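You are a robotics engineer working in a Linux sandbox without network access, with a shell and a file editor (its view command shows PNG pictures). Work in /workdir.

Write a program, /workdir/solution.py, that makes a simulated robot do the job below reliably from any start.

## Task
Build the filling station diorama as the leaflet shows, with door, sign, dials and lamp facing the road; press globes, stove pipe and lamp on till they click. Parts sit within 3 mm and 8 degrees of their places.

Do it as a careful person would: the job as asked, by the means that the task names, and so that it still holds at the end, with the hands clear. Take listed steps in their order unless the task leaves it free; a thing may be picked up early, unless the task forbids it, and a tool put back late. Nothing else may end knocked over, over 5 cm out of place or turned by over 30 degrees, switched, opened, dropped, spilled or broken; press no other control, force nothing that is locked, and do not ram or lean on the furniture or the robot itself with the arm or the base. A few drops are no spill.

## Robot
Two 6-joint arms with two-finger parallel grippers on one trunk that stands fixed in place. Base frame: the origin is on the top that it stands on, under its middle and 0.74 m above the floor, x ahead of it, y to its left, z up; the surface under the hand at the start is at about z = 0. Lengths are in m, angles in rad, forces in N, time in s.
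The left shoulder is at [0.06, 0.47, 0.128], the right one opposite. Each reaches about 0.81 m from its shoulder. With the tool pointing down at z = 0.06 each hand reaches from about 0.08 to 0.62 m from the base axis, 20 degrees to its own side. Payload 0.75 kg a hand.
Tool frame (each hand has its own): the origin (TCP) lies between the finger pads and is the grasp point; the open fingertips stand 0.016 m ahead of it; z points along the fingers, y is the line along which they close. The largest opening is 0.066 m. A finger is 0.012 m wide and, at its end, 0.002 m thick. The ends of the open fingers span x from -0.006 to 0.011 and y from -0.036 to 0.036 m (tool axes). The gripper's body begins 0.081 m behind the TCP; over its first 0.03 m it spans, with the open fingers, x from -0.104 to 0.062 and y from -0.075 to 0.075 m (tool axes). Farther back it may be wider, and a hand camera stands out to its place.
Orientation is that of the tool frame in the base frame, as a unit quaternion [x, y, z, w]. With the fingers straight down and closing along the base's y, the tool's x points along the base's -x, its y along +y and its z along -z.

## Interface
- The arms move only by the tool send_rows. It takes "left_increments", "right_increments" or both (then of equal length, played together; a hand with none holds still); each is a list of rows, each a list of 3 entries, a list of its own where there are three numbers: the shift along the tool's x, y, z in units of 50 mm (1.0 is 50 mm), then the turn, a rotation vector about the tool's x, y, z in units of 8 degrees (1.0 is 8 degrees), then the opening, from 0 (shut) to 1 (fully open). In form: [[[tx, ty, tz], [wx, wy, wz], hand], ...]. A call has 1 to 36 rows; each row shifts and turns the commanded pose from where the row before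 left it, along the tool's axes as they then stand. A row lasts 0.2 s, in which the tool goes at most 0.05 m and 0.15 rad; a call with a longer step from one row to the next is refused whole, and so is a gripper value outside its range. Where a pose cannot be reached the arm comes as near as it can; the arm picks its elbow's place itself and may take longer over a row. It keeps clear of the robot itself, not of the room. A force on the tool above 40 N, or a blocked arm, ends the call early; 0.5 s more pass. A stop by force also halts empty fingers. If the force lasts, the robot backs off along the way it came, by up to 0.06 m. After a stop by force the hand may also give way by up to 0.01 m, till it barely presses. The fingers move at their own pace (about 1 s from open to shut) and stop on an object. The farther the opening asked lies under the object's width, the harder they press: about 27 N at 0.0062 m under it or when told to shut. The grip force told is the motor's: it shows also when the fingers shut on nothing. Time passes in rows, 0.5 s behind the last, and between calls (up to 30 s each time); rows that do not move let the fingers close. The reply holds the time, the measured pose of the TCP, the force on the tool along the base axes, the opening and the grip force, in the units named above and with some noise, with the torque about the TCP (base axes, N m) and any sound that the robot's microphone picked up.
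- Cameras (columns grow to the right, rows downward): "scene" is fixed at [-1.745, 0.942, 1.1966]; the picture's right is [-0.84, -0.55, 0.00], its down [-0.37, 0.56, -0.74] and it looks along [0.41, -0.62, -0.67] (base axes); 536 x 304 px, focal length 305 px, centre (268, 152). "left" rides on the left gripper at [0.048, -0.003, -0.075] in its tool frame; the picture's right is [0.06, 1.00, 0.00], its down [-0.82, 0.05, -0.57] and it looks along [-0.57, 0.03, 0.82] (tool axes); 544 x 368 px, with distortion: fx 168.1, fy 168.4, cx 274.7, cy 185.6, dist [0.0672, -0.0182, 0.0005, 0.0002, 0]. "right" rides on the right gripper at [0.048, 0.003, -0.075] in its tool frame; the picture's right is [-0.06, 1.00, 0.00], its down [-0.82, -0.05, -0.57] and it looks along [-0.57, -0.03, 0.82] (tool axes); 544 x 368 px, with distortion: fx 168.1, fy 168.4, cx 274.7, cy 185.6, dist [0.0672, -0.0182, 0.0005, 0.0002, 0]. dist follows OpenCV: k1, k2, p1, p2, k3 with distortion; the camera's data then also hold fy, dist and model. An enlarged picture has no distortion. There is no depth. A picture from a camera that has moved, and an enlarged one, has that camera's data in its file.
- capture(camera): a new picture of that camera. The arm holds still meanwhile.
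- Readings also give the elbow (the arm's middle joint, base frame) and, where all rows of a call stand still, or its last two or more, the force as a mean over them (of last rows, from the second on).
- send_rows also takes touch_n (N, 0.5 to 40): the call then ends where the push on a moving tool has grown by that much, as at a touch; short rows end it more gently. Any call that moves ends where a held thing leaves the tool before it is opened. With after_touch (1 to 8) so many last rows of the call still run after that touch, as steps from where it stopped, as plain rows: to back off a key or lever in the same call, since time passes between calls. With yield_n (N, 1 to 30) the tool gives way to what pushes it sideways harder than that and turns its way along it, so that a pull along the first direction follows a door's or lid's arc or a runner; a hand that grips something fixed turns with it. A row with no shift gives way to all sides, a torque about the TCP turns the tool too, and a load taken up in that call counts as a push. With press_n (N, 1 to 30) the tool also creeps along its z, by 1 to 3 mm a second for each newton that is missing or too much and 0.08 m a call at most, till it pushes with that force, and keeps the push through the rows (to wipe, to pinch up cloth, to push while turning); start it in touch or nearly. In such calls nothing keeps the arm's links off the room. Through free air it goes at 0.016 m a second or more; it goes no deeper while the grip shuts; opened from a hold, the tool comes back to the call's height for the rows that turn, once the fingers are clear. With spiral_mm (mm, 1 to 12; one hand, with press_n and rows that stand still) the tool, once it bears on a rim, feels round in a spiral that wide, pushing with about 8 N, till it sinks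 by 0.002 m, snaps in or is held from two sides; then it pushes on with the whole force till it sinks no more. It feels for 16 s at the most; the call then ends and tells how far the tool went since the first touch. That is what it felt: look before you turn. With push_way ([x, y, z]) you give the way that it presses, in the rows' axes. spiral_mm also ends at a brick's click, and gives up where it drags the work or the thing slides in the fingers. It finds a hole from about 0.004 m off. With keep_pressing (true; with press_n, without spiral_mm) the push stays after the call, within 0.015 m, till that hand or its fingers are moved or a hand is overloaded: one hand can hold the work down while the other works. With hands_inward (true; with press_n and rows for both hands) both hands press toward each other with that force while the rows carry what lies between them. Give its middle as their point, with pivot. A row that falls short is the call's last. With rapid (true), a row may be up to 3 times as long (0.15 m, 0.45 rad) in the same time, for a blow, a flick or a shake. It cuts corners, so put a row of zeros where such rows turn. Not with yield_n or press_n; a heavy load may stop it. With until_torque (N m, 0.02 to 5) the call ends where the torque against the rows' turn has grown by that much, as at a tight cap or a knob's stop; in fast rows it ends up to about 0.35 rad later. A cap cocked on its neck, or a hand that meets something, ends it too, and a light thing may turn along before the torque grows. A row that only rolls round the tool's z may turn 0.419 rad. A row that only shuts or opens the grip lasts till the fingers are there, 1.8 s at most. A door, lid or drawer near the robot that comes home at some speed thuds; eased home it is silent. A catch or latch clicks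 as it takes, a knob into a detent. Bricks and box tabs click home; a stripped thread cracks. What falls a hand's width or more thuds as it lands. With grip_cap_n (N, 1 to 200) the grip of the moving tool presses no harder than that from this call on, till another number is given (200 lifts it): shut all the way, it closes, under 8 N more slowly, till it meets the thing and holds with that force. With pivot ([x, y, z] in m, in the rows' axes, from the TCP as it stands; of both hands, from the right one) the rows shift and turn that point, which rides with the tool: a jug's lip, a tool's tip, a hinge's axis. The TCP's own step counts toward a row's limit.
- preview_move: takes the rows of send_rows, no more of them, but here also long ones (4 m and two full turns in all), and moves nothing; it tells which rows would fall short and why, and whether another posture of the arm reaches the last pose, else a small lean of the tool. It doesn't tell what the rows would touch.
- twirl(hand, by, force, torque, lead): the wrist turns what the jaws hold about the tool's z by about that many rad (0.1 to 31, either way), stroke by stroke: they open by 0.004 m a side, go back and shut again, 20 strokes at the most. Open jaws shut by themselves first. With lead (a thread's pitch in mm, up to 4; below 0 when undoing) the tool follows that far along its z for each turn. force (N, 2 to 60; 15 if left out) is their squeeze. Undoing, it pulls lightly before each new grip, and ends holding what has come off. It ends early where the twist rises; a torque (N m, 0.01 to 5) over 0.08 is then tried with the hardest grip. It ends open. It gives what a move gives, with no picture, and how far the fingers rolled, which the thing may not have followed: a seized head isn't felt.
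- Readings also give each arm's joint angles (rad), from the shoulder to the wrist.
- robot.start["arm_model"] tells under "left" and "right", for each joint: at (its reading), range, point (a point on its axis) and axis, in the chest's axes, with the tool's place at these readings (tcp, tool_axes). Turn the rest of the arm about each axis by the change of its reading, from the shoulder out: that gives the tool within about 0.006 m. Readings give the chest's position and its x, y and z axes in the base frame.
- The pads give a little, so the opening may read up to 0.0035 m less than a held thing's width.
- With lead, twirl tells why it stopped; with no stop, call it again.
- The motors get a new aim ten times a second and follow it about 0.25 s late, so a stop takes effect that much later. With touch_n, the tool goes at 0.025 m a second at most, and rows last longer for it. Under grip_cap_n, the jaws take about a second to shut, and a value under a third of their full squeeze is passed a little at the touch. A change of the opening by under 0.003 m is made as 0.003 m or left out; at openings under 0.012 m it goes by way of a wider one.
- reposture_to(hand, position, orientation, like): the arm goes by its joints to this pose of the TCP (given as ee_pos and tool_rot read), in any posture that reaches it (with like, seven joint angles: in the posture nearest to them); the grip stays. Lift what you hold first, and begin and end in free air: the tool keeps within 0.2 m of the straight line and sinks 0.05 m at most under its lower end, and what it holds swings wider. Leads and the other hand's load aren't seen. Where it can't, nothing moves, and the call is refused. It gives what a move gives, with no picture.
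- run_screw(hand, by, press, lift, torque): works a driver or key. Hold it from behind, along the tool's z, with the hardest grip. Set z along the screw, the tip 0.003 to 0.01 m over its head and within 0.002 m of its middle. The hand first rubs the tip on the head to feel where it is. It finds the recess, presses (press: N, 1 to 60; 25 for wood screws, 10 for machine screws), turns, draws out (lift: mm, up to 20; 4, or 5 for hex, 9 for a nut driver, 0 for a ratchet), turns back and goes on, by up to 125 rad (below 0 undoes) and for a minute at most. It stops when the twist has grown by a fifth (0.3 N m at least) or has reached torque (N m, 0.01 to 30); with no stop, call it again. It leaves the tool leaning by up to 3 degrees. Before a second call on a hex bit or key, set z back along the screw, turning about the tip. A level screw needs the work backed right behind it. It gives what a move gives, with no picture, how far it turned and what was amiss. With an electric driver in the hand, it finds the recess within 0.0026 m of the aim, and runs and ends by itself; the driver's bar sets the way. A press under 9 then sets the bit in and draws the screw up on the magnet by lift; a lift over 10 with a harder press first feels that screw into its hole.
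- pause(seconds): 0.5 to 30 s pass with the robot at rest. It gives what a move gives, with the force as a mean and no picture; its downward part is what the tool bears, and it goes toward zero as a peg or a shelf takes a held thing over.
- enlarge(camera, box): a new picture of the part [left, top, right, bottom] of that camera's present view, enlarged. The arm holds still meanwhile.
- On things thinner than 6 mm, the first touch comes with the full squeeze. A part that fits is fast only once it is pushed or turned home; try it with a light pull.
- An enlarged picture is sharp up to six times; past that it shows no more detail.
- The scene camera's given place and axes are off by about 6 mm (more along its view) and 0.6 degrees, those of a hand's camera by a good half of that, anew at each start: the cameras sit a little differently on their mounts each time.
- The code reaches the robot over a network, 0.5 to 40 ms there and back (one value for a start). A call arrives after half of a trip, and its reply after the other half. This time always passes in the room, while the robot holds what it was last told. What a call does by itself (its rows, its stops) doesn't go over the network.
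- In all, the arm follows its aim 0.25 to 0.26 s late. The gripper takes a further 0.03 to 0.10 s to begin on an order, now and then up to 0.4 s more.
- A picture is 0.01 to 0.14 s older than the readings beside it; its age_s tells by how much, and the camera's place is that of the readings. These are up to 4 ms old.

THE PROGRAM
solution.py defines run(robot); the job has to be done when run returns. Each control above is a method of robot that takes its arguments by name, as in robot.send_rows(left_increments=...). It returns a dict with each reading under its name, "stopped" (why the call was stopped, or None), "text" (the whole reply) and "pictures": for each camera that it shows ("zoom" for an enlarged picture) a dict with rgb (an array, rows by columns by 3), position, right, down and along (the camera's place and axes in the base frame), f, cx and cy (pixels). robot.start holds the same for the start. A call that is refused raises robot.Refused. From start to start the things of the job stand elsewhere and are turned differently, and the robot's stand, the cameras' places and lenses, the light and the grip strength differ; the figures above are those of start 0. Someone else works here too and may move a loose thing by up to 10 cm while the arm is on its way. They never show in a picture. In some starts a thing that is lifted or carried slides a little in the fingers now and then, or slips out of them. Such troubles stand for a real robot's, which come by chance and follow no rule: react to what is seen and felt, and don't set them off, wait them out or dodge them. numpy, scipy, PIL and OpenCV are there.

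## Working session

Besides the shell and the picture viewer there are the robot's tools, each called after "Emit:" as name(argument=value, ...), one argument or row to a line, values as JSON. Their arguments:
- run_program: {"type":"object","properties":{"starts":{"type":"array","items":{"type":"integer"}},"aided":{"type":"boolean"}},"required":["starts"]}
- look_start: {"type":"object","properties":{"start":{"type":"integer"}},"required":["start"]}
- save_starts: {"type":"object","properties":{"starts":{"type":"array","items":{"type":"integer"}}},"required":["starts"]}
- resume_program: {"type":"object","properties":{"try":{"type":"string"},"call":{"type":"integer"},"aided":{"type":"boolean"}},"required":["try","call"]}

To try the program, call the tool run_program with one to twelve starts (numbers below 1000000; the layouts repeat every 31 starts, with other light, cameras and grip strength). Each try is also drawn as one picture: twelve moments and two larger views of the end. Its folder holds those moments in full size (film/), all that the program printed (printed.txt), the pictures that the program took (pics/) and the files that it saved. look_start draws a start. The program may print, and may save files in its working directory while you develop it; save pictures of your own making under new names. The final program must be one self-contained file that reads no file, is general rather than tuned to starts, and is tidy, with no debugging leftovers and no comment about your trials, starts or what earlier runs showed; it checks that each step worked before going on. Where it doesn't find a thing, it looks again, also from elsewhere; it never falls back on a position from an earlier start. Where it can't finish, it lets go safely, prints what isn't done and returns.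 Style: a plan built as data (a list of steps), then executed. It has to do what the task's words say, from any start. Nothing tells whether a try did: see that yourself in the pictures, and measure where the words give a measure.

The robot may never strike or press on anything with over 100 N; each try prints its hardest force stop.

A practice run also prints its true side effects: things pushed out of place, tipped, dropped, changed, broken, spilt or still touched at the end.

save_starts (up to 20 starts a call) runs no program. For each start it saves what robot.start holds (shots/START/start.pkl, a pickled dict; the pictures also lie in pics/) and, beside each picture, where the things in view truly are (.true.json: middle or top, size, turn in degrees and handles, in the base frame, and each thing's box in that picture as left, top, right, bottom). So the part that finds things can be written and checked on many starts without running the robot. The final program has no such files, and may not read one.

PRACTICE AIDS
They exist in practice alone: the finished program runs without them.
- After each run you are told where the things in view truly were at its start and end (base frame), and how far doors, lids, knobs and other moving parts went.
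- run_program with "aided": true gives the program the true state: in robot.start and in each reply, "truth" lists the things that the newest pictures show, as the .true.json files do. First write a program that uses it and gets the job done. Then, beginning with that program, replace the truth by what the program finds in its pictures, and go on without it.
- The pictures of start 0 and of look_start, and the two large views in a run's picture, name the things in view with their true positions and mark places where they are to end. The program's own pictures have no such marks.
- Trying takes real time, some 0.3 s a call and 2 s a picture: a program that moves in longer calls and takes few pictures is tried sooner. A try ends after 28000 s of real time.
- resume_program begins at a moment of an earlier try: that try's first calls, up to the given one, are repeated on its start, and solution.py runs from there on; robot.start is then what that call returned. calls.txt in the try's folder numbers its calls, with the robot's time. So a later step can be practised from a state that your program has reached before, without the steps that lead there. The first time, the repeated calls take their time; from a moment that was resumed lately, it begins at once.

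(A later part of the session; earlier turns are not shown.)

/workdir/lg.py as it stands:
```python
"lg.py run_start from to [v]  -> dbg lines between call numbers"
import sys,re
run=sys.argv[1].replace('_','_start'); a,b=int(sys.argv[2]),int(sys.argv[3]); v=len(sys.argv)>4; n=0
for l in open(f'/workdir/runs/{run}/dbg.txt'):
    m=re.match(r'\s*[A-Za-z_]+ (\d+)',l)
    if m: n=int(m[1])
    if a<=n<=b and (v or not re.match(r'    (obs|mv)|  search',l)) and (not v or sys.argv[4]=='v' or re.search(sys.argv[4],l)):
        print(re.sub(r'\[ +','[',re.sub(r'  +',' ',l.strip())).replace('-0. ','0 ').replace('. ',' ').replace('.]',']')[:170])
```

```bash
cd /workdir && python lg.py 036_126 440 475 v | cut -c1-200 | grep -v ' obs ' | head -50; echo ======; python lg.py 036_136 289 325 v | cut -c1-200 | grep -v ' obs ' | head -50
```

```text
obs 440 l f844 base sup 0.54 sh 0.82 n 341 step [0.1 -0.2 -0.2 0 0.1 0 ]
obs 440 l f844 board sup 0.93 sh 0.98 n 15 step [0.1 -0.4 0 0.1 0.1 0 ]
obs 440 l f844 oil drum sup 0.53 sh 0.80 n 114 step [-1.8 0.6 0.9 0 -0.2 -0.2]
regain 440 t694 oil drum sup 0.53 sh 0.80 n 114 moved [-0.3 -0.2 -0.1 0 -0.2 -0.2]
check 440 t694 None offset [0.2 -0.2 -0.1 0.2 0 0 ] sd
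STEP 440 t694 cpu 199 fence
plan 440 t694 fence right 7.1 tilt 36 az 88 cam up > tilt 36 az 88 cam up final [0 0 30] w5 d6
obs 445 r f383 base sup 0.00 sh 0.00 n 0 step [0 0 0 0 0 0]
obs 445 r f383 board sup 0.22 sh 0.72 n 59 step [-0.5 0.2 -0.2 0 -0.1 0 ]
search 445 fence [204 210 28] up1.0 e0.60 c0.37
obs 445 r f383 fence sup 0.63 sh 0.76 n 263 step [0.2 0.1 -0.2 0.2 -0.3 0 ]
confirm 445 t715 fence 0.41/0.22/0.60 0.60/0.37/0.78 moved [0 -9.5 -0.4 0.2 -0.1 -0.3]
mv 446 t717 3 off [-0.1 0.6 -1.8 -0.3 0 -0.4] F [-4.2 -14.4 -1.1]
obs 447 r f331 base sup 0.00 sh 0.00 n 0 step [0 0 0 0 0 0]
obs 447 r f331 board sup 0.89 sh 0.96 n 30 step [0.4 -0.1 -0.1 0 0 0 ]
search 447 fence [203 210 29] up1.0 e0.70 c0.24
obs 447 r f331 fence sup 0.76 sh 0.94 n 68 step [0 0.1 -0.4 0.1 0 0 ]
confirm 447 t717 fence 0.60/0.37/0.78 0.71/0.24/0.89 0.60/0.33/0.78 0.71/0.24/0.87 moved [-0.4 0.2 0.2 0.1 0.2 0.3]
mv 448 t719 3 off [0.8 0.3 -4 0 0.3 0.2] F [-4.1 -12.9 2 ]
obs 449 r f344 fence sup 0.75 sh 0.94 n 90 step [-0.2 0 -0.5 0.3 0.2 -0.1]
mv 450 t720 1 off [-0.4 0.7 -4.2 -0.2 0.1 0.3] F [-3.3 -13.6 1.9]
mv 451 t720 1 off [-0.2 1.1 -4.4 -0.2 0 -0.3] F [5 17.4 -4.3]
Setback: the right hand is held up.
grip 452 t721 14.0 -> 14.3 F 0.1 moved [0 -0.1 -0.2 0.1 0 -0.2]
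mv 453 t723 5 off [-2 -1 -1.3 -0.3 0 0.3] F [5.9 19.6 -2.4]
plan 453 t723 fence right 6.9 tilt 36 az 88 cam lo > tilt 36 az 88 cam lo final [0 0 30] w5 d6
obs 456 r f418 base sup 0.00 sh 0.00 n 0 step [0 0 0 0 0 0]
obs 456 r f418 board sup 0.59 sh 0.90 n 58 step [0 -0.3 -1 -0.1 0 0.2]
search 456 fence [203 210 30] up1.0 e0.52 c0.34
obs 456 r f418 fence sup 0.55 sh 0.79 n 280 step [0 -0.1 0.2 0.1 -0.2 0 ]
confirm 456 t732 fence 0.53/0.34/0.80 0.52/0.34/0.80 moved [0.1 -0.3 1 -0.7 -0.3 -0.3]
mv 457 t734 3 off [0.1 0.7 1.2 0 0.2 0 ] F [5.5 20.9 -1.9]
obs 458 r f330 base sup 0.47 sh 0.78 n 74 step [0.7 0.6 -0.7 0.1 0 0 ]
obs 458 r f330 board sup 0.80 sh 0.97 n 48 step [-0.5 -0.1 0.2 0 0 0 ]
search 458 fence [203 210 30] up1.0 e0.63 c0.21
obs 458 r f330 fence sup 0.70 sh 0.86 n 83 step [0 -0.2 0.1 -0.1 0 -0.1]
confirm 458 t734 fence 0.52/0.34/0.80 0.63/0.21/0.78 0.53/0.34/0.80 0.65/0.22/0.81 moved [-0.2 0.2 0 0 0.1 0.2]
mv 459 t736 3 off [-1.1 -0.4 0.5 0.1 -0.2 0.1] F [-4.3 -16.3 0 ]
obs 460 r f365 fence sup 0.75 sh 0.91 n 109 step [0.1 0.2 -0.4 0.2 0.1 0 ]
mv 461 t737 1 off [-1.2 1 -0.9 -0.3 -0.1 0.1] F [-5.3 -17.6 -0.2]
mv 462 t738 1 off [-0.6 0.5 -4.2 0.2 0.2 -0.1] F [6.1 22.2 -2.6]
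mv 463 t738 1 off [0.4 -1.5 -0.9 -0.3 -0.2 0 ] F [1.2 2.3 -6.1]
mv 464 t739 1 off [-0.1 1.5 5.3 0.5 -0.2 0.3] F [-2.9 -10.4 -1.5]
mv 465 t740 1 off [0 0.7 0.5 0 0.1 -0.1] F [-0.5 -3.1 3.1]
mv 466 t741 4 off [1.1 -1.2 -0.7 -0.1 0.3 -0.2] F [-5.7 -18.9 0.4]
mv 467 t742 1 off [0.4 0.5 -0.9 -0.1 0.3 -0.3] F [-4.2 -19.1 -0.1]
mv 468 t743 1 off [-1.1 0 -3.1 -0.2 -0.1 0.1] F [6.7 22.5 -4.3]
grip 469 t744 0.0 -> 4.1 F 32.7 moved [-0.1 -0.1 -1.1 0.3 0.1 -0.4]
mv 470 t746 6 off [0.5 -0.4 1.4 0 -0.3 0.4] F [5.4 17.9 -2.5]
obs 471 r f321 fence sup 0.75 sh 0.92 n 71 step [0 -0.1 0.2 -0.1 -0.3 -0.2]
======
obs 289 r f514 base sup 0.44 sh 0.74 n 630 step [0.3 0 -0.5 -0.1 0 -0.1]
obs 289 r f514 board sup 0.89 sh 0.98 n 23 step [-0.1 -0.1 0 0 0 0 ]
obs 289 r f514 shop front sup 0.40 sh 0.90 n 212 step [-0.2 -0.2 -0.3 0.1 -0.4 0 ]
regain 289 t445 shop front sup 0.40 sh 0.90 n 212 moved [-0.2 -0.2 -0.2 0.1 -0.4 0 ]
weigh shop front 1.20 -> 7.51
check 289 t445 None offset [0.1 0 -0.2 0.4 0.1 0 ] sd
STEP 289 t445 cpu 123 roof
plan 289 t445 roof right 7.0 tilt 37 az 89 cam up > tilt 36 az 88 cam up final [-9 11 18] w26 d9
grip 292 t457 66.0 -> 65.9 F 0.1 moved [0.1 -0.3 0.1 0 0 0 ]
obs 294 r f310 base sup 0.00 sh 0.00 n 0 step [0 0 0 0 0 0]
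obs 294 r f310 board sup 0.94 sh 0.97 n 36 step [-0.7 -0.2 -0.5 0 0 0 ]
search 294 roof [451 -265 21] up1.0 e0.76 c0.81
obs 294 r f310 roof sup 0.76 sh 0.91 n 359 step [0 0 0.1 0 0 0 ]
confirm 294 t465 roof 0.76/0.81/0.91 0.76/0.81/0.91 moved [-1.2 0.8 2 -0.4 0.7 0.1]
mv 295 t467 3 off [-1.7 -0.5 -1.7 0 0.5 0.2] F [-8.5 -1.8 0.6]
obs 296 r f240 base sup 0.43 sh 0.72 n 72 step [0.2 -0.4 0.8 0 0.1 -0.1]
obs 296 r f240 board sup 0.80 sh 0.91 n 26 step [-0.3 0.8 0 0 0 0.2]
search 296 roof [451 -266 20] up1.0 e0.62 c0.86
obs 296 r f240 roof sup 0.63 sh 0.84 n 210 step [0 0 0 0 0 0]
confirm 296 t467 roof 0.76/0.81/0.91 0.62/0.86/0.84 0.76/0.81/0.91 0.62/0.86/0.84 moved [-0.2 -0.4 -0.7 0.1 0.3 0 ]
mv 297 t469 3 off [-0.5 -0.1 -2.1 0.4 0.4 0 ] F [1.6 -1 3.7]
obs 298 r f239 roof sup 0.68 sh 0.90 n 225 step [-0.4 0.1 -0.2 0.1 0.2 0.1]
mv 299 t470 1 off [0.2 0.2 -2 -0.2 0 0 ] F [1.7 -0.7 3.7]
mv 300 t470 1 off [0 0.1 -1.7 -0.3 0.1 0.1] F [6.7 1.3 -6 ]
mv 301 t471 1 off [0.7 0 -0.7 0.2 -0.1 0.2] F [10.1 2.6 -4.4]
mv 302 t472 4 off [0 -1 1.7 0.2 0.1 -0.3] F [0.9 -2.9 5.9]
mv 303 t473 1 off [0.1 -0.8 1.5 0.1 -0.1 -0.2] F [-12.3 -4.1 8.4]
mv 304 t474 1 off [0.3 -0.7 1.4 -0.1 0.1 -0.1] F [-13.9 -4.9 9.3]
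grip 305 t475 0.0 -> 24.8 F 33.5 moved [0.5 1.3 0.6 -0.2 0 0.1]
mv 306 t476 5 off [-1.1 0.9 -5.7 -0.4 0.2 0.3] F [1 -1 -7.2]
obs 307 r f200 roof sup 0.66 sh 0.91 n 187 step [-0.3 0.3 -0.3 0.2 0.1 -0.1]
regain 307 t476 roof sup 0.66 sh 0.91 n 187 moved [-0.2 0.2 -0.3 0.2 0.1 -0.1]
obs 309 r f179 base sup 0.65 sh 0.75 n 110 step [-1.2 1.1 1.1 0.4 0 0.4]
obs 309 r f179 board sup 0.88 sh 0.97 n 36 step [-0.5 0.1 -0.6 -0.1 0 0.1]
obs 310 r f213 base sup 0.65 sh 0.78 n 75 step [0.1 0.3 0.5 0 -0.1 0.1]
obs 310 r f213 board sup 0.90 sh 0.96 n 34 step [-0.1 0 -0.2 0 0 0 ]
obs 310 r f213 roof sup 0.67 sh 0.91 n 197 step [-0.1 -0.1 -0.2 0.1 -0.1 0 ]
regain 310 t481 roof sup 0.67 sh 0.91 n 197 moved [-0.1 -0.1 -0.2 0.1 -0.1 0 ]
watch 310 t481 True offset [-0.5 1 33.2 0.5 0 -0.4] sd [0.61 0.69 0.68 0.26 0.37 0.21]
stand_by 311 t485 left az 74 out 131 up 50
obs 312 l f588 base sup 0.46 sh 0.79 n 640 step [0.4 0.4 0.1 0.2 -0.1 0 ]
obs 312 l f588 board sup 0.72 sh 0.91 n 50 step [0.5 0.1 -0.1 0 0.1 0 ]
obs 312 l f588 roof sup 0.69 sh 0.84 n 281 step [-0.3 1.7 0.8 0 -0.1 0.1]
regain 312 t485 roof sup 0.69 sh 0.84 n 281 moved [-0.3 0.6 0.3 -0.1 -0.1 0.1]
watch 312 t485 True offset [-1.5 0.8 33.9 0.7 0 -0.4] sd [0.21 0.41 0.27 0.12 0.16 0.13]
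mv 313 t487 5 off [-1 0.1 -1.1 0.1 0.5 0.2] F [2.4 2.9 3.6]
obs 314 l f652 base sup 0.52 sh 0.79 n 514 step [-0.1 -0.1 0.1 0.1 0 0 ]
obs 314 l f652 board sup 0.81 sh 0.90 n 43 step [0.1 0 0 0 0 0 ]
obs 314 l f652 roof sup 0.71 sh 0.87 n 296 step [0.3 0.7 0.5 0 -0.1 0.1]
regain 314 t487 roof sup 0.71 sh 0.87 n 296 moved [0.2 0.1 0.2 0 0 0.1]
```

```bash
cd /workdir && grep -l "left the tool" runs/*/dbg.txt runs/*/calls.txt 2>/dev/null | sed 's#/[a-z.]*$##' | sort -u | while read d; do n=$(grep -h "STOPPED.*left the tool" $d/dbg.txt 2>/dev/null | head -3 | cut -c1-60 | tr '\n' ';'); echo "$d $n"; done
```

```text
runs/015_start1    STOPPED 1079 send_rows stopped in row 2 (right hand): the;
runs/032_start76    STOPPED 400 send_rows stopped in row 6 (right hand): the ;
runs/034_start111    STOPPED 295 send_rows stopped in row 6 (right hand): the ;
runs/036_start34    STOPPED 249 send_rows stopped in row 6 (right hand): the ;
```

```bash
cd /workdir && cat src/25_kit.py src/65_grasp.py
```

```text
BALL_RADIUS, BALL_HEIGHT = 10 * MM, 17 * MM
UPRIGHT, UPSIDE_DOWN = np.eye(3), spin(X * np.pi)
ON_FACE, ON_BACK, ON_LEFT, ON_RIGHT = (spin(axis * np.pi / 2) for axis in (X, -X, -Y, Y))


class Hold(NamedTuple):
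    """Where a part may be gripped (mm). Held so, it has to slide the last `slide` mm to its seat by itself."""
    axis: np.ndarray
    point: tuple
    dislike: float = 0.0
    slide: float = 0.0


@dataclass(eq=False)
class Kind:
    """What is known of a part beforehand.

    rests: the ways it may lie. turns: in how many ways round it fits (0: any).
    mark: the radius of a faint ring that alone tells its underside from its top.
    printed: the spans of x and z (mm) in which its front is printed and its back is plain.
    head: for a part that may roll between the pads, the piece that shows how far it has.
    twin: the kind of part that may be taken for it from afar."""
    model: Model
    rests: list
    turns: int
    holds: list = ()
    ball: bool = False
    racked: bool = False
    mark: float = 0.0
    printed: tuple = ()
    head: Model = None
    twin: str = ""

    def __post_init__(self):
        self.rests, self.holds = np.array(self.rests), [Hold(*hold) for hold in self.holds]
        self.rack = rack_model(1.2 * self.model.high[0] / MM)
        self.ways_round = np.array([turn(Z, 2 * np.pi * k / (self.turns or 24)) for k in range(self.turns or 24)])
        upended = nudge(np.r_[0, 0, 0, np.pi * X], self.model.middle)
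        self.reverse = upended if self.mark else turn(Z, np.pi * bool(self.printed))
        self.look_alikes = np.concatenate([self.ways_round, self.reverse @ self.ways_round])

    @cached_property
    def in_rack(self):
        return Kind(Model(self.model.solids + self.rack.solids), [UPRIGHT], self.turns)


def upper_edge(height, *places):
    return [(Y, (s * x, 0, height), x / 12) for x in places for s in ((1, -1) if x else (1,))]


def pump_kind(paint):
    return Kind(pump_model(paint), [UPRIGHT, ON_FACE, ON_BACK, ON_LEFT, ON_RIGHT], 1,
                [(axis, (0, 0, z), dislike + (axis is X) / 4) for axis in (X, Y) for z, dislike in ((44, 0), (34, 0.2))]
                + [hold for s in (-1, 1) for hold in ((Y, (5 * s, 0, 34), 4), (X, (0, 4 * s, 38), 4))],
                printed=((-6.5, 6.5), (9, 49)))


KINDS = {
    "front": Kind(front_model(), [UPRIGHT], 1, upper_edge(66, 0, 10, 20), racked=True, printed=((15, 35), (22, 70))),
    "back": Kind(back_model(), [UPRIGHT], 2, upper_edge(66, 0, 10, 20), racked=True),
    "side": Kind(side_model(), [UPRIGHT], 2, upper_edge(66, 0, 6) + [(X, (0, 0, 70), 3, 32)], racked=True),
    "roof": Kind(roof_model(), [UPRIGHT], 1, [(Y, (-9, 11, 18), 0), (Y, (-2, 11, 18), 0), (X, (-9, 9, 18), 0.3)]),
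    "red pump": pump_kind("red"),
    "yellow pump": pump_kind("yellow"),
    "drum": Kind(drum_model(), [UPRIGHT, ON_FACE], 0,
                 [(Y, (0, 0, 16), 0), (Y, (0, 0, 24), 0.1), (Z, (0, 0, 16), 2)], mark=4.7 * MM),
    "counter": Kind(counter_model(), [UPRIGHT, ON_FACE, ON_LEFT, UPSIDE_DOWN], 2,
                    [(Y, (0, 0, 21), 0), (Y, (0, 0, 14), 0.3), (Y, (10, 0, 18), 0.5), (X, (0, 0, 21), 0.5),
                     (X, (0, 0, 14), 0.6), (X, (0, 0, 28), 1.5), (Z, (0, 0, 15), 0.5)]
                    + [(Z, (x, y, 15), 4) for x, y in product((-13, 13), (-6, 0, 6))]),
    "island": Kind(island_model(), [UPRIGHT], 2, [(Y, (x, 0, 6.5), abs(x) / 10) for x in (0, 10, -10, 38, -38)]),
    "lamp": Kind(lamp_model(), [UPRIGHT, ON_LEFT, ON_RIGHT], 1,
                 [(spin(Z * a * DEG) @ Y, (0, 0, z), z / 20 - 1.5)
                  for z, angles in ((30, range(0, 180, 15)), (52, range(0, 180, 15)), (72, (-15, 0, 15)))
                  for a in angles],
                 head=Model([solid for solid in lamp_model().solids if solid.middle[1] < -2 * MM])),
    "sign": Kind(sign_model(), [UPRIGHT], 1, upper_edge(21, 0, 12), racked=True,
                 printed=((-30, 30), (13, 26)), twin="fence"),
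    "fence": Kind(fence_model(), [UPRIGHT], 2, upper_edge(30, 0, 10), racked=True),
    "pipe": Kind(pipe_model(), [UPRIGHT, ON_FACE], 0,
                 [(Y, (0, 0, 17), 0), (Y, (0, 0, 21), 0.1), (Y, (0, 0, 6), 0.5), (Z, (0, 0, 18.6), 4)]),
    "globe": Kind(globe_model(), [UPRIGHT, spin(X * 80 * DEG), UPSIDE_DOWN], 0,
                  [(Y, (0, 0, 17), 0), (Z, (0, 0, 13.4), 4)], ball=True),
}


# ---------------------------------------------------------------- choosing grasps and regrasps

JAW_MARGIN = 4.5 * MM
REGRASP_COST, AWKWARD = 9.0, 7.0
SKEWS = np.array([np.r_[0, 0, 0, angle * DEG * Z] for angle in (0, 6, -6, 12, -12)]
                 + [np.r_[spin(Z * k * np.pi / 4) @ [2.5 * MM, 0, 0.5 * MM], 0, 0, 0] for k in range(8)])
EASY_ELBOW = 0.9
NEAR_SPOTS = [(0, -0.14), (-0.21, -0.05), (0.21, -0.05)]
FAR_SPOTS = [(-0.06, -0.055)] + [(side * x, y) for side in (-1, 1) for x, y in ((0.14, -0.2), (0.3, 0.1), (0.44, 0.02))]


class Grasps:
    """All grasps of a kind of part, as tool poses in its frame: [grasp, way round the part]."""

    def __init__(self, kind):
        points, rows = np.concatenate([skin(kind.model, 900)[0], kind.model.points]), []
        for (axis, point, dislike, slide), side, angle in product(kind.holds, (1, -1), np.arange(0, 360, 6) * DEG):
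            way = spin(axis * angle) @ (X if axis is Z else -Z)
            rot = np.c_[np.cross(side * axis, way), side * axis, way]
            across = np.array(point) * MM + np.outer(np.arange(-WIDEST / 2, WIDEST / 2, MM / 2), axis)
            nominal = np.sum(clearance([Body(kind.model, np.eye(4))], across) < 0) * MM / 2
            for depth in (6 * MM, 9 * MM, 12 * MM):
                contact = np.array([FINGER_MIDDLE, 0, depth])
                pose = frame(rot, np.array(point) * MM - rot @ contact)
                local = apply(inv(pose), points)
                back = FINGER_TIP - local[:, 2]
                low, high = finger_span(back)
                half = np.abs(local[:, 1])
                swept = (back > -MM) & (local[:, 0] > low) & (local[:, 0] < high) & (half < WIDEST / 2)
                at_pads = swept & (back < FINGER_TIP - depth + 4 * MM)
                width = 2 * half[at_pads].max(initial=0)
                bulge = np.max((half - FINGER_LEAN * back)[swept], initial=0) - width / 2
                opening = 2 * (half[swept].max(initial=0) + JAW_MARGIN)
                if (bulge < 0.8 * MM and width < nominal + 3 * MM and opening < WIDEST
                        and clearance([Body(HOUSING, pose)], points).min() > 4 * MM):
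                    rows.append((pose, contact, width, opening, dislike + depth / (10 * MM), slide * MM))
        poses, self.contacts, self.widths, self.openings, self.dislikes, self.slides = map(np.array, zip(*rows))
        self.poses = kind.ways_round @ poses[:, None]

    def askew(self, skew):
        """What it costs to go in askew; the fingers must still pass the part."""
        pads = apply(inv(self.poses) @ skew @ self.poses, np.array([[-4, 0, 9], [12, 0, 9]]) * MM)
        return np.where(np.abs(pads[..., 1]).max(-1) < JAW_MARGIN - 1.5 * MM, 2.5, np.inf)


grasps_of = lru_cache(None)(Grasps)


def grasp_costs(arm, kind, pose, relief, rise, seated=False):
    """How awkward each grasp of a part at that pose is for an arm that has to rise from there."""
    grasps = grasps_of(kind)
    tools = pose @ grasps.poses
    costs = np.full(tools.shape[:2], np.inf)
    tilt, cant = np.arccos(np.clip(-tools[..., 2, 2], -1, 1)), np.abs(tools[..., 2, 1])
    number, way = np.nonzero((tilt < 73 * DEG) & (cant < 0.4))
    tools = tools[number, way]
    raised = shift(z=rise) @ tools
    tools[:, 2, 3] += seated * grasps.slides[number]
    spare = np.min([arm.reaches(tools), arm.reaches(raised) + 0.05, arm.reaches(tools @ shift(z=-0.04)) + 0.05], 0)
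    number, way, tools, raised, spare = (x[spare > 0] for x in (number, way, tools, raised, spare))
    stretch = np.maximum(EASY_ELBOW - np.minimum(arm.aim(tools), arm.aim(raised))[:, 2], 0)
    stages = (0, grasps.widths), (0, grasps.openings), (-0.022, grasps.openings), (-0.045, grasps.openings)
    room = np.min([(relief.room(apply(tools @ shift(z=back), hull(w[number]))) - HULL_NEEDS).min(1)
                   for back, w in stages], 0)
    jac = forward(arm.hand, joints(arm.hand, tools))[1]
    give = np.linalg.norm((jac[:, :3] / STIFFNESS) @ jac[:, 2, :, None], axis=(1, 2))
    cost = (grasps.dislikes[number] + (tilt[number, way] / (40 * DEG)) ** 2 + 30 * cant[number, way] ** 2
            + 0.06 / (spare + 0.03) + (stretch / 0.25) ** 2 + 4 * MM / (np.maximum(room, 0) + MM) + give / (1.5 * MM))
    costs[number, way] = np.where(room >= 0, cost, np.inf)
    return costs


def free_spots(room, relief, radius, wishes):
    """Level places with room round them, near to some that are given in the base's axes."""
    places = lattice(TABLE_AREA + [[0.06, 0.1], [-0.06, -0.1]], 0.01)
    disc = lattice([[-1, -1], [1.01, 1.01]], 0.1)
    disc = disc[np.linalg.norm(disc, axis=1) <= 1]
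    ground = relief.under(places)
    level = np.ptp(relief.under(places[:, None] + (radius + 4 * MM) * disc), axis=1) < 0.5 * MM
    free = relief.under(places[:, None] + (radius + 0.035) * disc).max(1) < ground + 12 * MM
    spots = np.c_[places, ground][level & free & (ground < 0.03)]
    wished = apply(room.base.pose, np.array([(x, y, 0) for x, y in wishes]))
    off_board = np.abs(spots[:, 2:] - room.board.pose[2, 3]) > 4 * MM
    cost = np.linalg.norm(spots[:, None, :2] - wished[:, :2], axis=2) + 0.04 * off_board
    return spots[np.unique(cost.argmin(0))] if len(spots) else spots


def way_stations(room, part, relief, wishes, as_it_lies):
    """Poses in which a part may be set down to be gripped anew, and how much each is disliked."""
    kind, model, poses, dislikes = part.kind, part.model, [], []
    spots = free_spots(room, relief, model.radius, wishes) if wishes and not kind.racked else []
    rests = [settle(model, frame(rest, 0.3 * X - rest @ model.middle), Relief([])) for rest in kind.rests]
    for number, rest in enumerate(rests + [part.pose] * as_it_lies):
        lying = shift(*-apply(rest, model.middle)[:2], -(apply(rest, model.points)[:, 2] - model.pad).min()) @ rest
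        turns = 1 if kind.turns == 0 and abs(rest[2, 2]) > 0.9 else 12
        for spot, k in product(spots, range(turns)):
            poses.append(shift(*spot) @ turn(Z, 2 * np.pi * k / turns) @ lying)
            dislikes.append((number > 0) * (3.0 if kind.turns == 0 else 0.5) + (number == len(rests)) * 5.0
                            + 20 * max(model.high[2] * rest[2, 2] - 0.06, 0))
    return poses, np.array(dislikes)


@dataclass
class Move:
    """One carry: the grasp's number, the tool in the part's frame, and the part's first and last pose.

    In a tight spot the fingers go in askew, and move the part by `skew` as they shut."""
    arm: Arm
    number: int
    grasp: np.ndarray
    skew: np.ndarray
    origin: np.ndarray
    goal: np.ndarray
    final: bool
    cost: float
    failures: int = 0


def plan_move(room, part):
    """The first carry on the best way to a part's seat."""
    kind, relief, arms = part.kind, room.relief([part]), list(room.arms.values())
    grasps = grasps_of(kind)

    def costs_at(pose, rise=0.03, seated=False):
        return np.array([grasp_costs(arm, kind, pose, relief, rise, seated) for arm in arms])

    skews = [nudge(np.r_[step[:3] @ part.pose[:3, :3], step[3:] @ part.pose[:3, :3]], part.centre) for step in SKEWS]
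    firsts = [costs_at(part.pose, part.rise) + part.mishaps]
    if firsts[0].min() > AWKWARD and not kind.racked and part.parent is not part.host:
        firsts += [costs_at(part.pose @ skew, part.rise) + part.mishaps + grasps.askew(skew) for skew in skews[1:]]
    first = np.min(firsts, 0)
    at_seat = costs_at(part.seat, part.step.depth * MM + 0.015, True)
    for wishes, good_enough in ([], REGRASP_COST + 6), (NEAR_SPOTS, 6 * REGRASP_COST), (NEAR_SPOTS + FAR_SPOTS, np.inf):
        stations, dislikes = way_stations(room, part, relief, wishes, good_enough == np.inf)
        goals, there = [part.seat] + stations, np.array([at_seat] + [costs_at(pose) for pose in stations])
        best, beyond = there.min(-1), np.r_[0, np.full(len(stations), np.inf)]
        for _ in range(3):
            onward = (best + beyond[:, None, None]).min(0)
            beyond[1:] = (best[1:] + onward).min((1, 2)) + REGRASP_COST + dislikes
        total = first.min(-1) + best + beyond[:, None, None]
        if total.min() < good_enough or first.min() == np.inf:
            break
    goal, hand, number = np.unravel_index(total.argmin(), total.shape)
    if total.min() == np.inf:
        lose(part, "cannot be gripped and carried as it seems to lie")
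    way = first[hand, number].argmin()
    grasp, release = grasps.poses[number, [way, there[goal, hand, number].argmin()]]
    skew = skews[np.argmin([costs[hand, number, way] for costs in firsts])]
    return Move(arms[hand], number, grasp, skew, part.pose, goals[goal] @ release @ inv(grasp), goal == 0, total.min())


def shun(room, part):
    """Makes the grasp last chosen for a part, and those like it, less attractive: once it held, any way round."""
    unlike = np.linalg.norm(grasps_of(part.kind).poses - part.move.grasp, axis=(2, 3))
    if part.move.arm.held:
        unlike = unlike.min(1, keepdims=True)
    same_arm = np.array([arm is part.move.arm for arm in room.arms.values()])
    part.mishaps = part.mishaps + 2.5 * same_arm[:, None, None] * np.exp(-(unlike / 0.4) ** 2)
```

```bash
cd /workdir && sed -n 1,190p src/20_models.py | sed 's/§//g'; cat x8.py
```

```text
# ---------------------------------------------------------------- the kit, in mm
# Each model stands on z = 0 and faces -y, the side of the road.

def peg(x, y, z, radius, height, paint, nose=2.5, tip=0.55, sides=16):
    profile = [(radius, 0), (radius, height - nose), (radius * tip, height)]
    return lathe(profile, paint, (x, y, z), sides, crease=50)


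def trough(x, y, z, length, width, wall, height, paint):
    """Four low walls round a slot of the given inner size."""
    a, b, up = length / 2, width / 2, (z, z + height)
    return [s for side in (-1, 1) for s in (
        box((x - a - wall, x + a + wall), (y + side * b, y + side * (b + wall)), up, paint),
        box((x + side * a, x + side * (a + wall)), (y - b, y + b), up, paint))]


def table_model():
    return Model([box((-400, 700), 900, (-30, 0), "table")])


def board_model():
    return Model([box(390, 150, (-9, -0.3), "wood"), decal("+z", -0.3, (389.7, 149.7), "mat", 30),
                  lathe([(3, 0), (3, 11)], "other", (352, 22, 0), 8)])


def base_model():
    top, tall, core, lip, slot = 16.14, 75.65, 4.92, 8.95, 2.97
    cx, cy, sx, sy = -65.11, 41.31, 50.08, 31.04
    ex, ey = 138.27, 88.62
    solids = [box(140, 90, (0, top), "walnut", 1.5), decal("+z", top, (ex, ey), "paving"),
              decal("+z", top, (ex, (-ey, -70.37)), "road", 2),
              decal("+z", top, ((-113.40, -16.58), (10.74, 72.44)), "floor", 2),
              decal("+z", top, ((-1.16, ex), (27.67, ey)), "grass", 2)]
    up, low = (top, top + tall), (top, top + 74.61)
    pr, ph, pn, pt = 2.50, 7.10, 1.54, 0.50
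    for a, b in product((-1, 1), repeat=2):
        x, y = cx + a * sx, cy + b * sy
        solids += [box((x - core, x + core), (y - core, y + core), up, "cream"),
                   peg(x, y, up[1], pr, ph, "cream", pn, pt)]
        for side in (-1, 1):
            solids += [box((x - a * core, x - a * lip), (y + side * slot, y + side * core), low, "cream"),
                       box((x + side * slot, x + side * core), (y - b * core, y - b * lip), low, "cream")]
    x, y, d, r, h, n, t = -65.05, 44.11, 12.99, 2.29, 7.94, 1.57, 0.59
    solids += [peg(x + s * d, y, top, r, h, "white", n, t) for s in (-1, 1)]
    x, y, d, r, h, n, t = 55.07, -45.86, 44.14, 2.97, 7.82, 2.43, 0.63
    solids += [peg(x + s * d, y, top, r, h, "white", n, t) for s in (-1, 1)]
    solids += [peg(31.95, 46.20, top, 3.91, 7.93, "white", 1.92, 0.75),
               peg(118.01, 21.72, top, 2.38, 8.88, "white", 0.75, 0.75)]
    return Model(solids + trough(80.10, 75.37, top, 77.88, 5.37, 1.73, 8.90, "hedge"))


def finger_model():
    """One finger in the tool's frame, shut."""
    rings = []
    for back, y1 in ((0, 1.44), (42, 21.2), (70, 29)):
        x0, x1, y0 = -1.1 - 0.39 * back, 8.9 + 0.19 * back, -0.2 + 0.11 * back
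        rings.append([(x, y, 15 - back) for x, y in ((x0, y0), (x1, y0), (x1, y1), (x0, y1))])
    knuckle = lathe([(10.2, 6.5), (10.2, 30)], "other", (18.2, 0, -50.5), 12, spin(-X * np.pi / 2))
    return Model([Solid(rings, "hand"), knuckle, box((-29, 23), (6, 34), (-77, -45), "other")])


def slab(length, height, paint, fillet):
    return box(length / 2, 2.5, (0, height), paint, fillet)


def back_model():
    return Model([slab(89.07, 75.98, "brick", 1.0)])


def side_model():
    w, z0, z1, rim, bar = 13.95, 32.55, 60.54, 2.27, 1.00
    solids = [slab(51.08, 76.09, "brick", 1.0)]
    for face, level in (("-y", -2.5), ("+y", 2.5)):
        solids.append(decal(face, level, (w, (z0, z1)), "white"))
        middle = (z0 + z1) / 2
        solids += [decal(face, level, ((a * bar, a * (w - rim)), span), "glass", 2)
                   for a in (-1, 1) for span in ((z0 + rim, middle - bar), (middle + bar, z1 - rim))]
    return Model(solids)


def front_model():
    w, sill, head, x0, x1 = 44.48, 23.54, 60.18, -35.22, 9.18
    spans = [(w, (0, sill)), (w, (head, 75.89)), ((-w, x0), (sill, head)), ((x1, w), (sill, head)),
             ((-14.96, -12.51), (sill, head))]
    return Model([box(x, 2.5, z, "green") for x, z in spans]
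                 + [decal("-y", -2.5, ((13.43, 36.79), (1.70, 58.29)), "white"),
                    decal("-y", -2.5, ((17.31, 32.79), (31.36, 53.60)), "glass", 2),
                    decal("-y", -2.5, (39.20, (63.36, 72.77)), "white"),
                    decal("-y", -2.5, (37.10, (66.97, 69.34)), "red", 2)])


def sign_model():
    return Model([slab(72, 30, "grey", 1.0), decal("-y", -2.5, (35.05, (9.69, 29.48)), "red"),
                  decal("-y", -2.5, (33.44, (10.99, 27.45)), "white", 2)])


def fence_model():
    w, half, top, sill = 37.98, 2.95, 39.90, 12.11
    pickets = [box((x - half, x + half), 2.45, (sill - 1, top), "white", 0.8)
               for x in np.linspace(half - w, w - half, 8)]
    return Model(pickets + [box(w, 2.5, (0, sill), "white", 0.8), box(w, 2.5, (28.14, 34.03), "white", 0.5)])


def counter_model():
    z, r, d = 28.53, 2.80, 13
    return Model([box(21.96, 8.97, (0, z), "walnut", 0.5), box(23.01, 10.08, (z, 30.32), "oak", 0.5)]
                 + [decal("-z", 0, disc(s * d, 0, r), "black") for s in (-1, 1)])


def roof_model():
    top = 9.14
    x, y, a, b, h = -9.07, 11.14, 16.93, 12.93, 22.00
    c, d, e = 0.70, 14.43, 10.41
    return Model([box(60.06, 40.78, (0, top), "cream", 0.6), decal("+z", top, (57.98, 38.90), "road"),
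                  box((x - a, x + a), (y - b, y + b), (top, h), "cream", 0.8),
                  peg(40.04, 20.06, top, 2.42, 7.92, "cream", 1.75, 0.56)]
                 + [decal("+z", h, ((x + s * c, x + s * d), (y - e, y + e)), "glass") for s in (-1, 1)]
                 + trough(-0.06, -30.83, top, 72.97, 5.84, 2.44, 7.69, "cream"))


def island_model():
    top, d, r, h, n, t = 10.76, 23.04, 3.99, 9.20, 2.21, 0.71
    first, width, pitch, z0, z1 = -53.20, 13.08, 21.34, 1.95, 9.18
    return Model([box(54.95, 14.87, (0, top), "white", 1.5)]
                 + [peg(s * d, 0, top, r, h, "white", n, t, 4) for s in (-1, 1)]
                 + [decal(face, 15 * s, ((-s * x, -s * (x + width)), (z0, z1)), "black")
                    for face, s in (("-y", -1), ("+y", 1)) for x in first + pitch * np.arange(5)])


def pump_model(paint):
    w, d, top, zc = 10.93, 8.39, 53.78, 41.60
    hose = [(w, -3.18, 37.92), (w, -3.29, 24.38), (w, 0.09, 15.68), (w, 2.84, 28.59), (w, 2.85, 44.95)]
    lw = 7.54
    return Model([box(w, d, (0, top), paint, 1.2), peg(0, 0, top, 2.47, 6.91, paint, 1.45, 0.50),
                  decal("-y", -d, disc(0, zc, 8.50), "black"), decal("-y", -d, disc(0, zc, 7.58), "white", 2),
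                  decal("-y", -d, (lw, (7.47, 27.73)), "white"), decal("-y", -d, (lw, (15.57, 20.64)), "black", 2),
                  decal("-z", 0, (4, 4), "black")]
                 + [rod(a, b, 1.1, "black") for a, b in zip(hose, hose[1:])])


def drum_model():
    r, hoop, top, half = 11.15, 12.0, 32.12, 0.3
    return Model([lathe([(r, 0), (r, top - half)], "blue")]
                 + [lathe([(hoop, z - half), (hoop, z + half)], "blue") for z in (0.80, 12.58, 22.35, top - half)])


def pipe_model():
    socket, shaft, cap, z0, z1 = 7.48, 6.01, 8.53, 30.95, 12.21
    return Model([lathe([(socket, 0), (socket, 9.38), (shaft, z1)], "black", crease=60),
                  lathe([(shaft, z1), (shaft, z0)], "black"),
                  lathe([(cap, z0), (cap, 32.60), (1.03, 37.21)], "black")])


def lamp_model():
    foot, stem, pole, z0, z1, z2 = 7.91, 6.43, 3.01, 14.63, 42.21, 92.06
    reach, top, z3, z4 = -20.08, 103.95, 97.12, 90.06
    arm = [(0, 0, z2), (0, 0, 99.75), (0, -4.62, top), (0, -17.94, 103.99), (0, reach, 101.86), (0, reach, z3)]
    return Model([lathe([(foot, 0), (foot, 10.12), (stem, z0)], "green", crease=60),
                  lathe([(stem, z0), (stem, 38.18), (pole, z1)], "green", crease=60),
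                  lathe([(pole, z1), (pole, z2)], "green", sides=16),
                  lathe([(8.97, z4), (9.08, 90.87), (2.82, z3)], "green", (0, reach, 0)),
                  lathe([(1.38, 86.32), (3.33, 87.13), (4.16, z4)], "white", (0, reach, 0), 12),
                  decal("-z", 0, disc(0, 0, 3.68), "black")]
                 + [rod(a, b, 1.89, "green") for a, b in zip(arm, arm[1:])])


def globe_model():
    neck, z = 6.74, 7.91
    ball = [(neck, z), (9.02, 12.17), (10.08, 16.00), (9.51, 20.84), (6.71, 24.71), (2.45, 26.55), (0.3, 26.76)]
    return Model([lathe([(6.71, 0), (neck, z)], "white"), lathe(ball, "white", crease=80),
                  decal("-z", 0, disc(0, 0, 3.2), "grey")])


def rack_model(length):
    return Model([box(length / 2, (s * 3, s * 8), (0, 10), "wood", 0.5) for s in (-1, 1)])


def keep_out_model():
    """The space behind the board in which the leaflet leans, and the walls."""
    steps = [box(232, (170 + 30 * k, 420), (-9, 45 + 50 * k), "other") for k in range(6)]
    return Model(steps + [box(900, (335, 420), (-9, 600), "other"), box((620, 700), 600, (-9, 600), "other")])


def trunk_model():
    """The mast at the origin, and the plinths of the two arms."""
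    tiers = [(0, 0, 65, 100), (0, 0, 32, 700)]
    tiers += [(60, y, r, h) for y in (-470, 470) for r, h in ((112, 20), (78, 80), (60, 170))]
    return Model([lathe([(r, 0), (r, h)], "other", (x, y, 0)) for x, y, r, h in tiers])
_dropped=set(); _rng=np.random.default_rng(int(_time.time()*1000)%100000)
@_wrap(Arm,'go')
def _(old,arm,path):
    p=arm.held; who=_sys._getframe(2).f_code.co_name
    if p and p.name not in _dropped and not p.kind.racked and len(path)>3 and (who=='swing' or _rng.random()<0.3):
        _dropped.add(p.name); old(arm,path[:_rng.integers(len(path)//2 if who!='swing' else 2,len(path))])
        print('DROP',_t(arm.room),p.name,who,(p.middle*1e3).round())
        arm.grip(min(arm.opening+0.012,WIDEST)); arm.grip(0.0)
        raise Setback('dropped on purpose')
    return old(arm,path)
```

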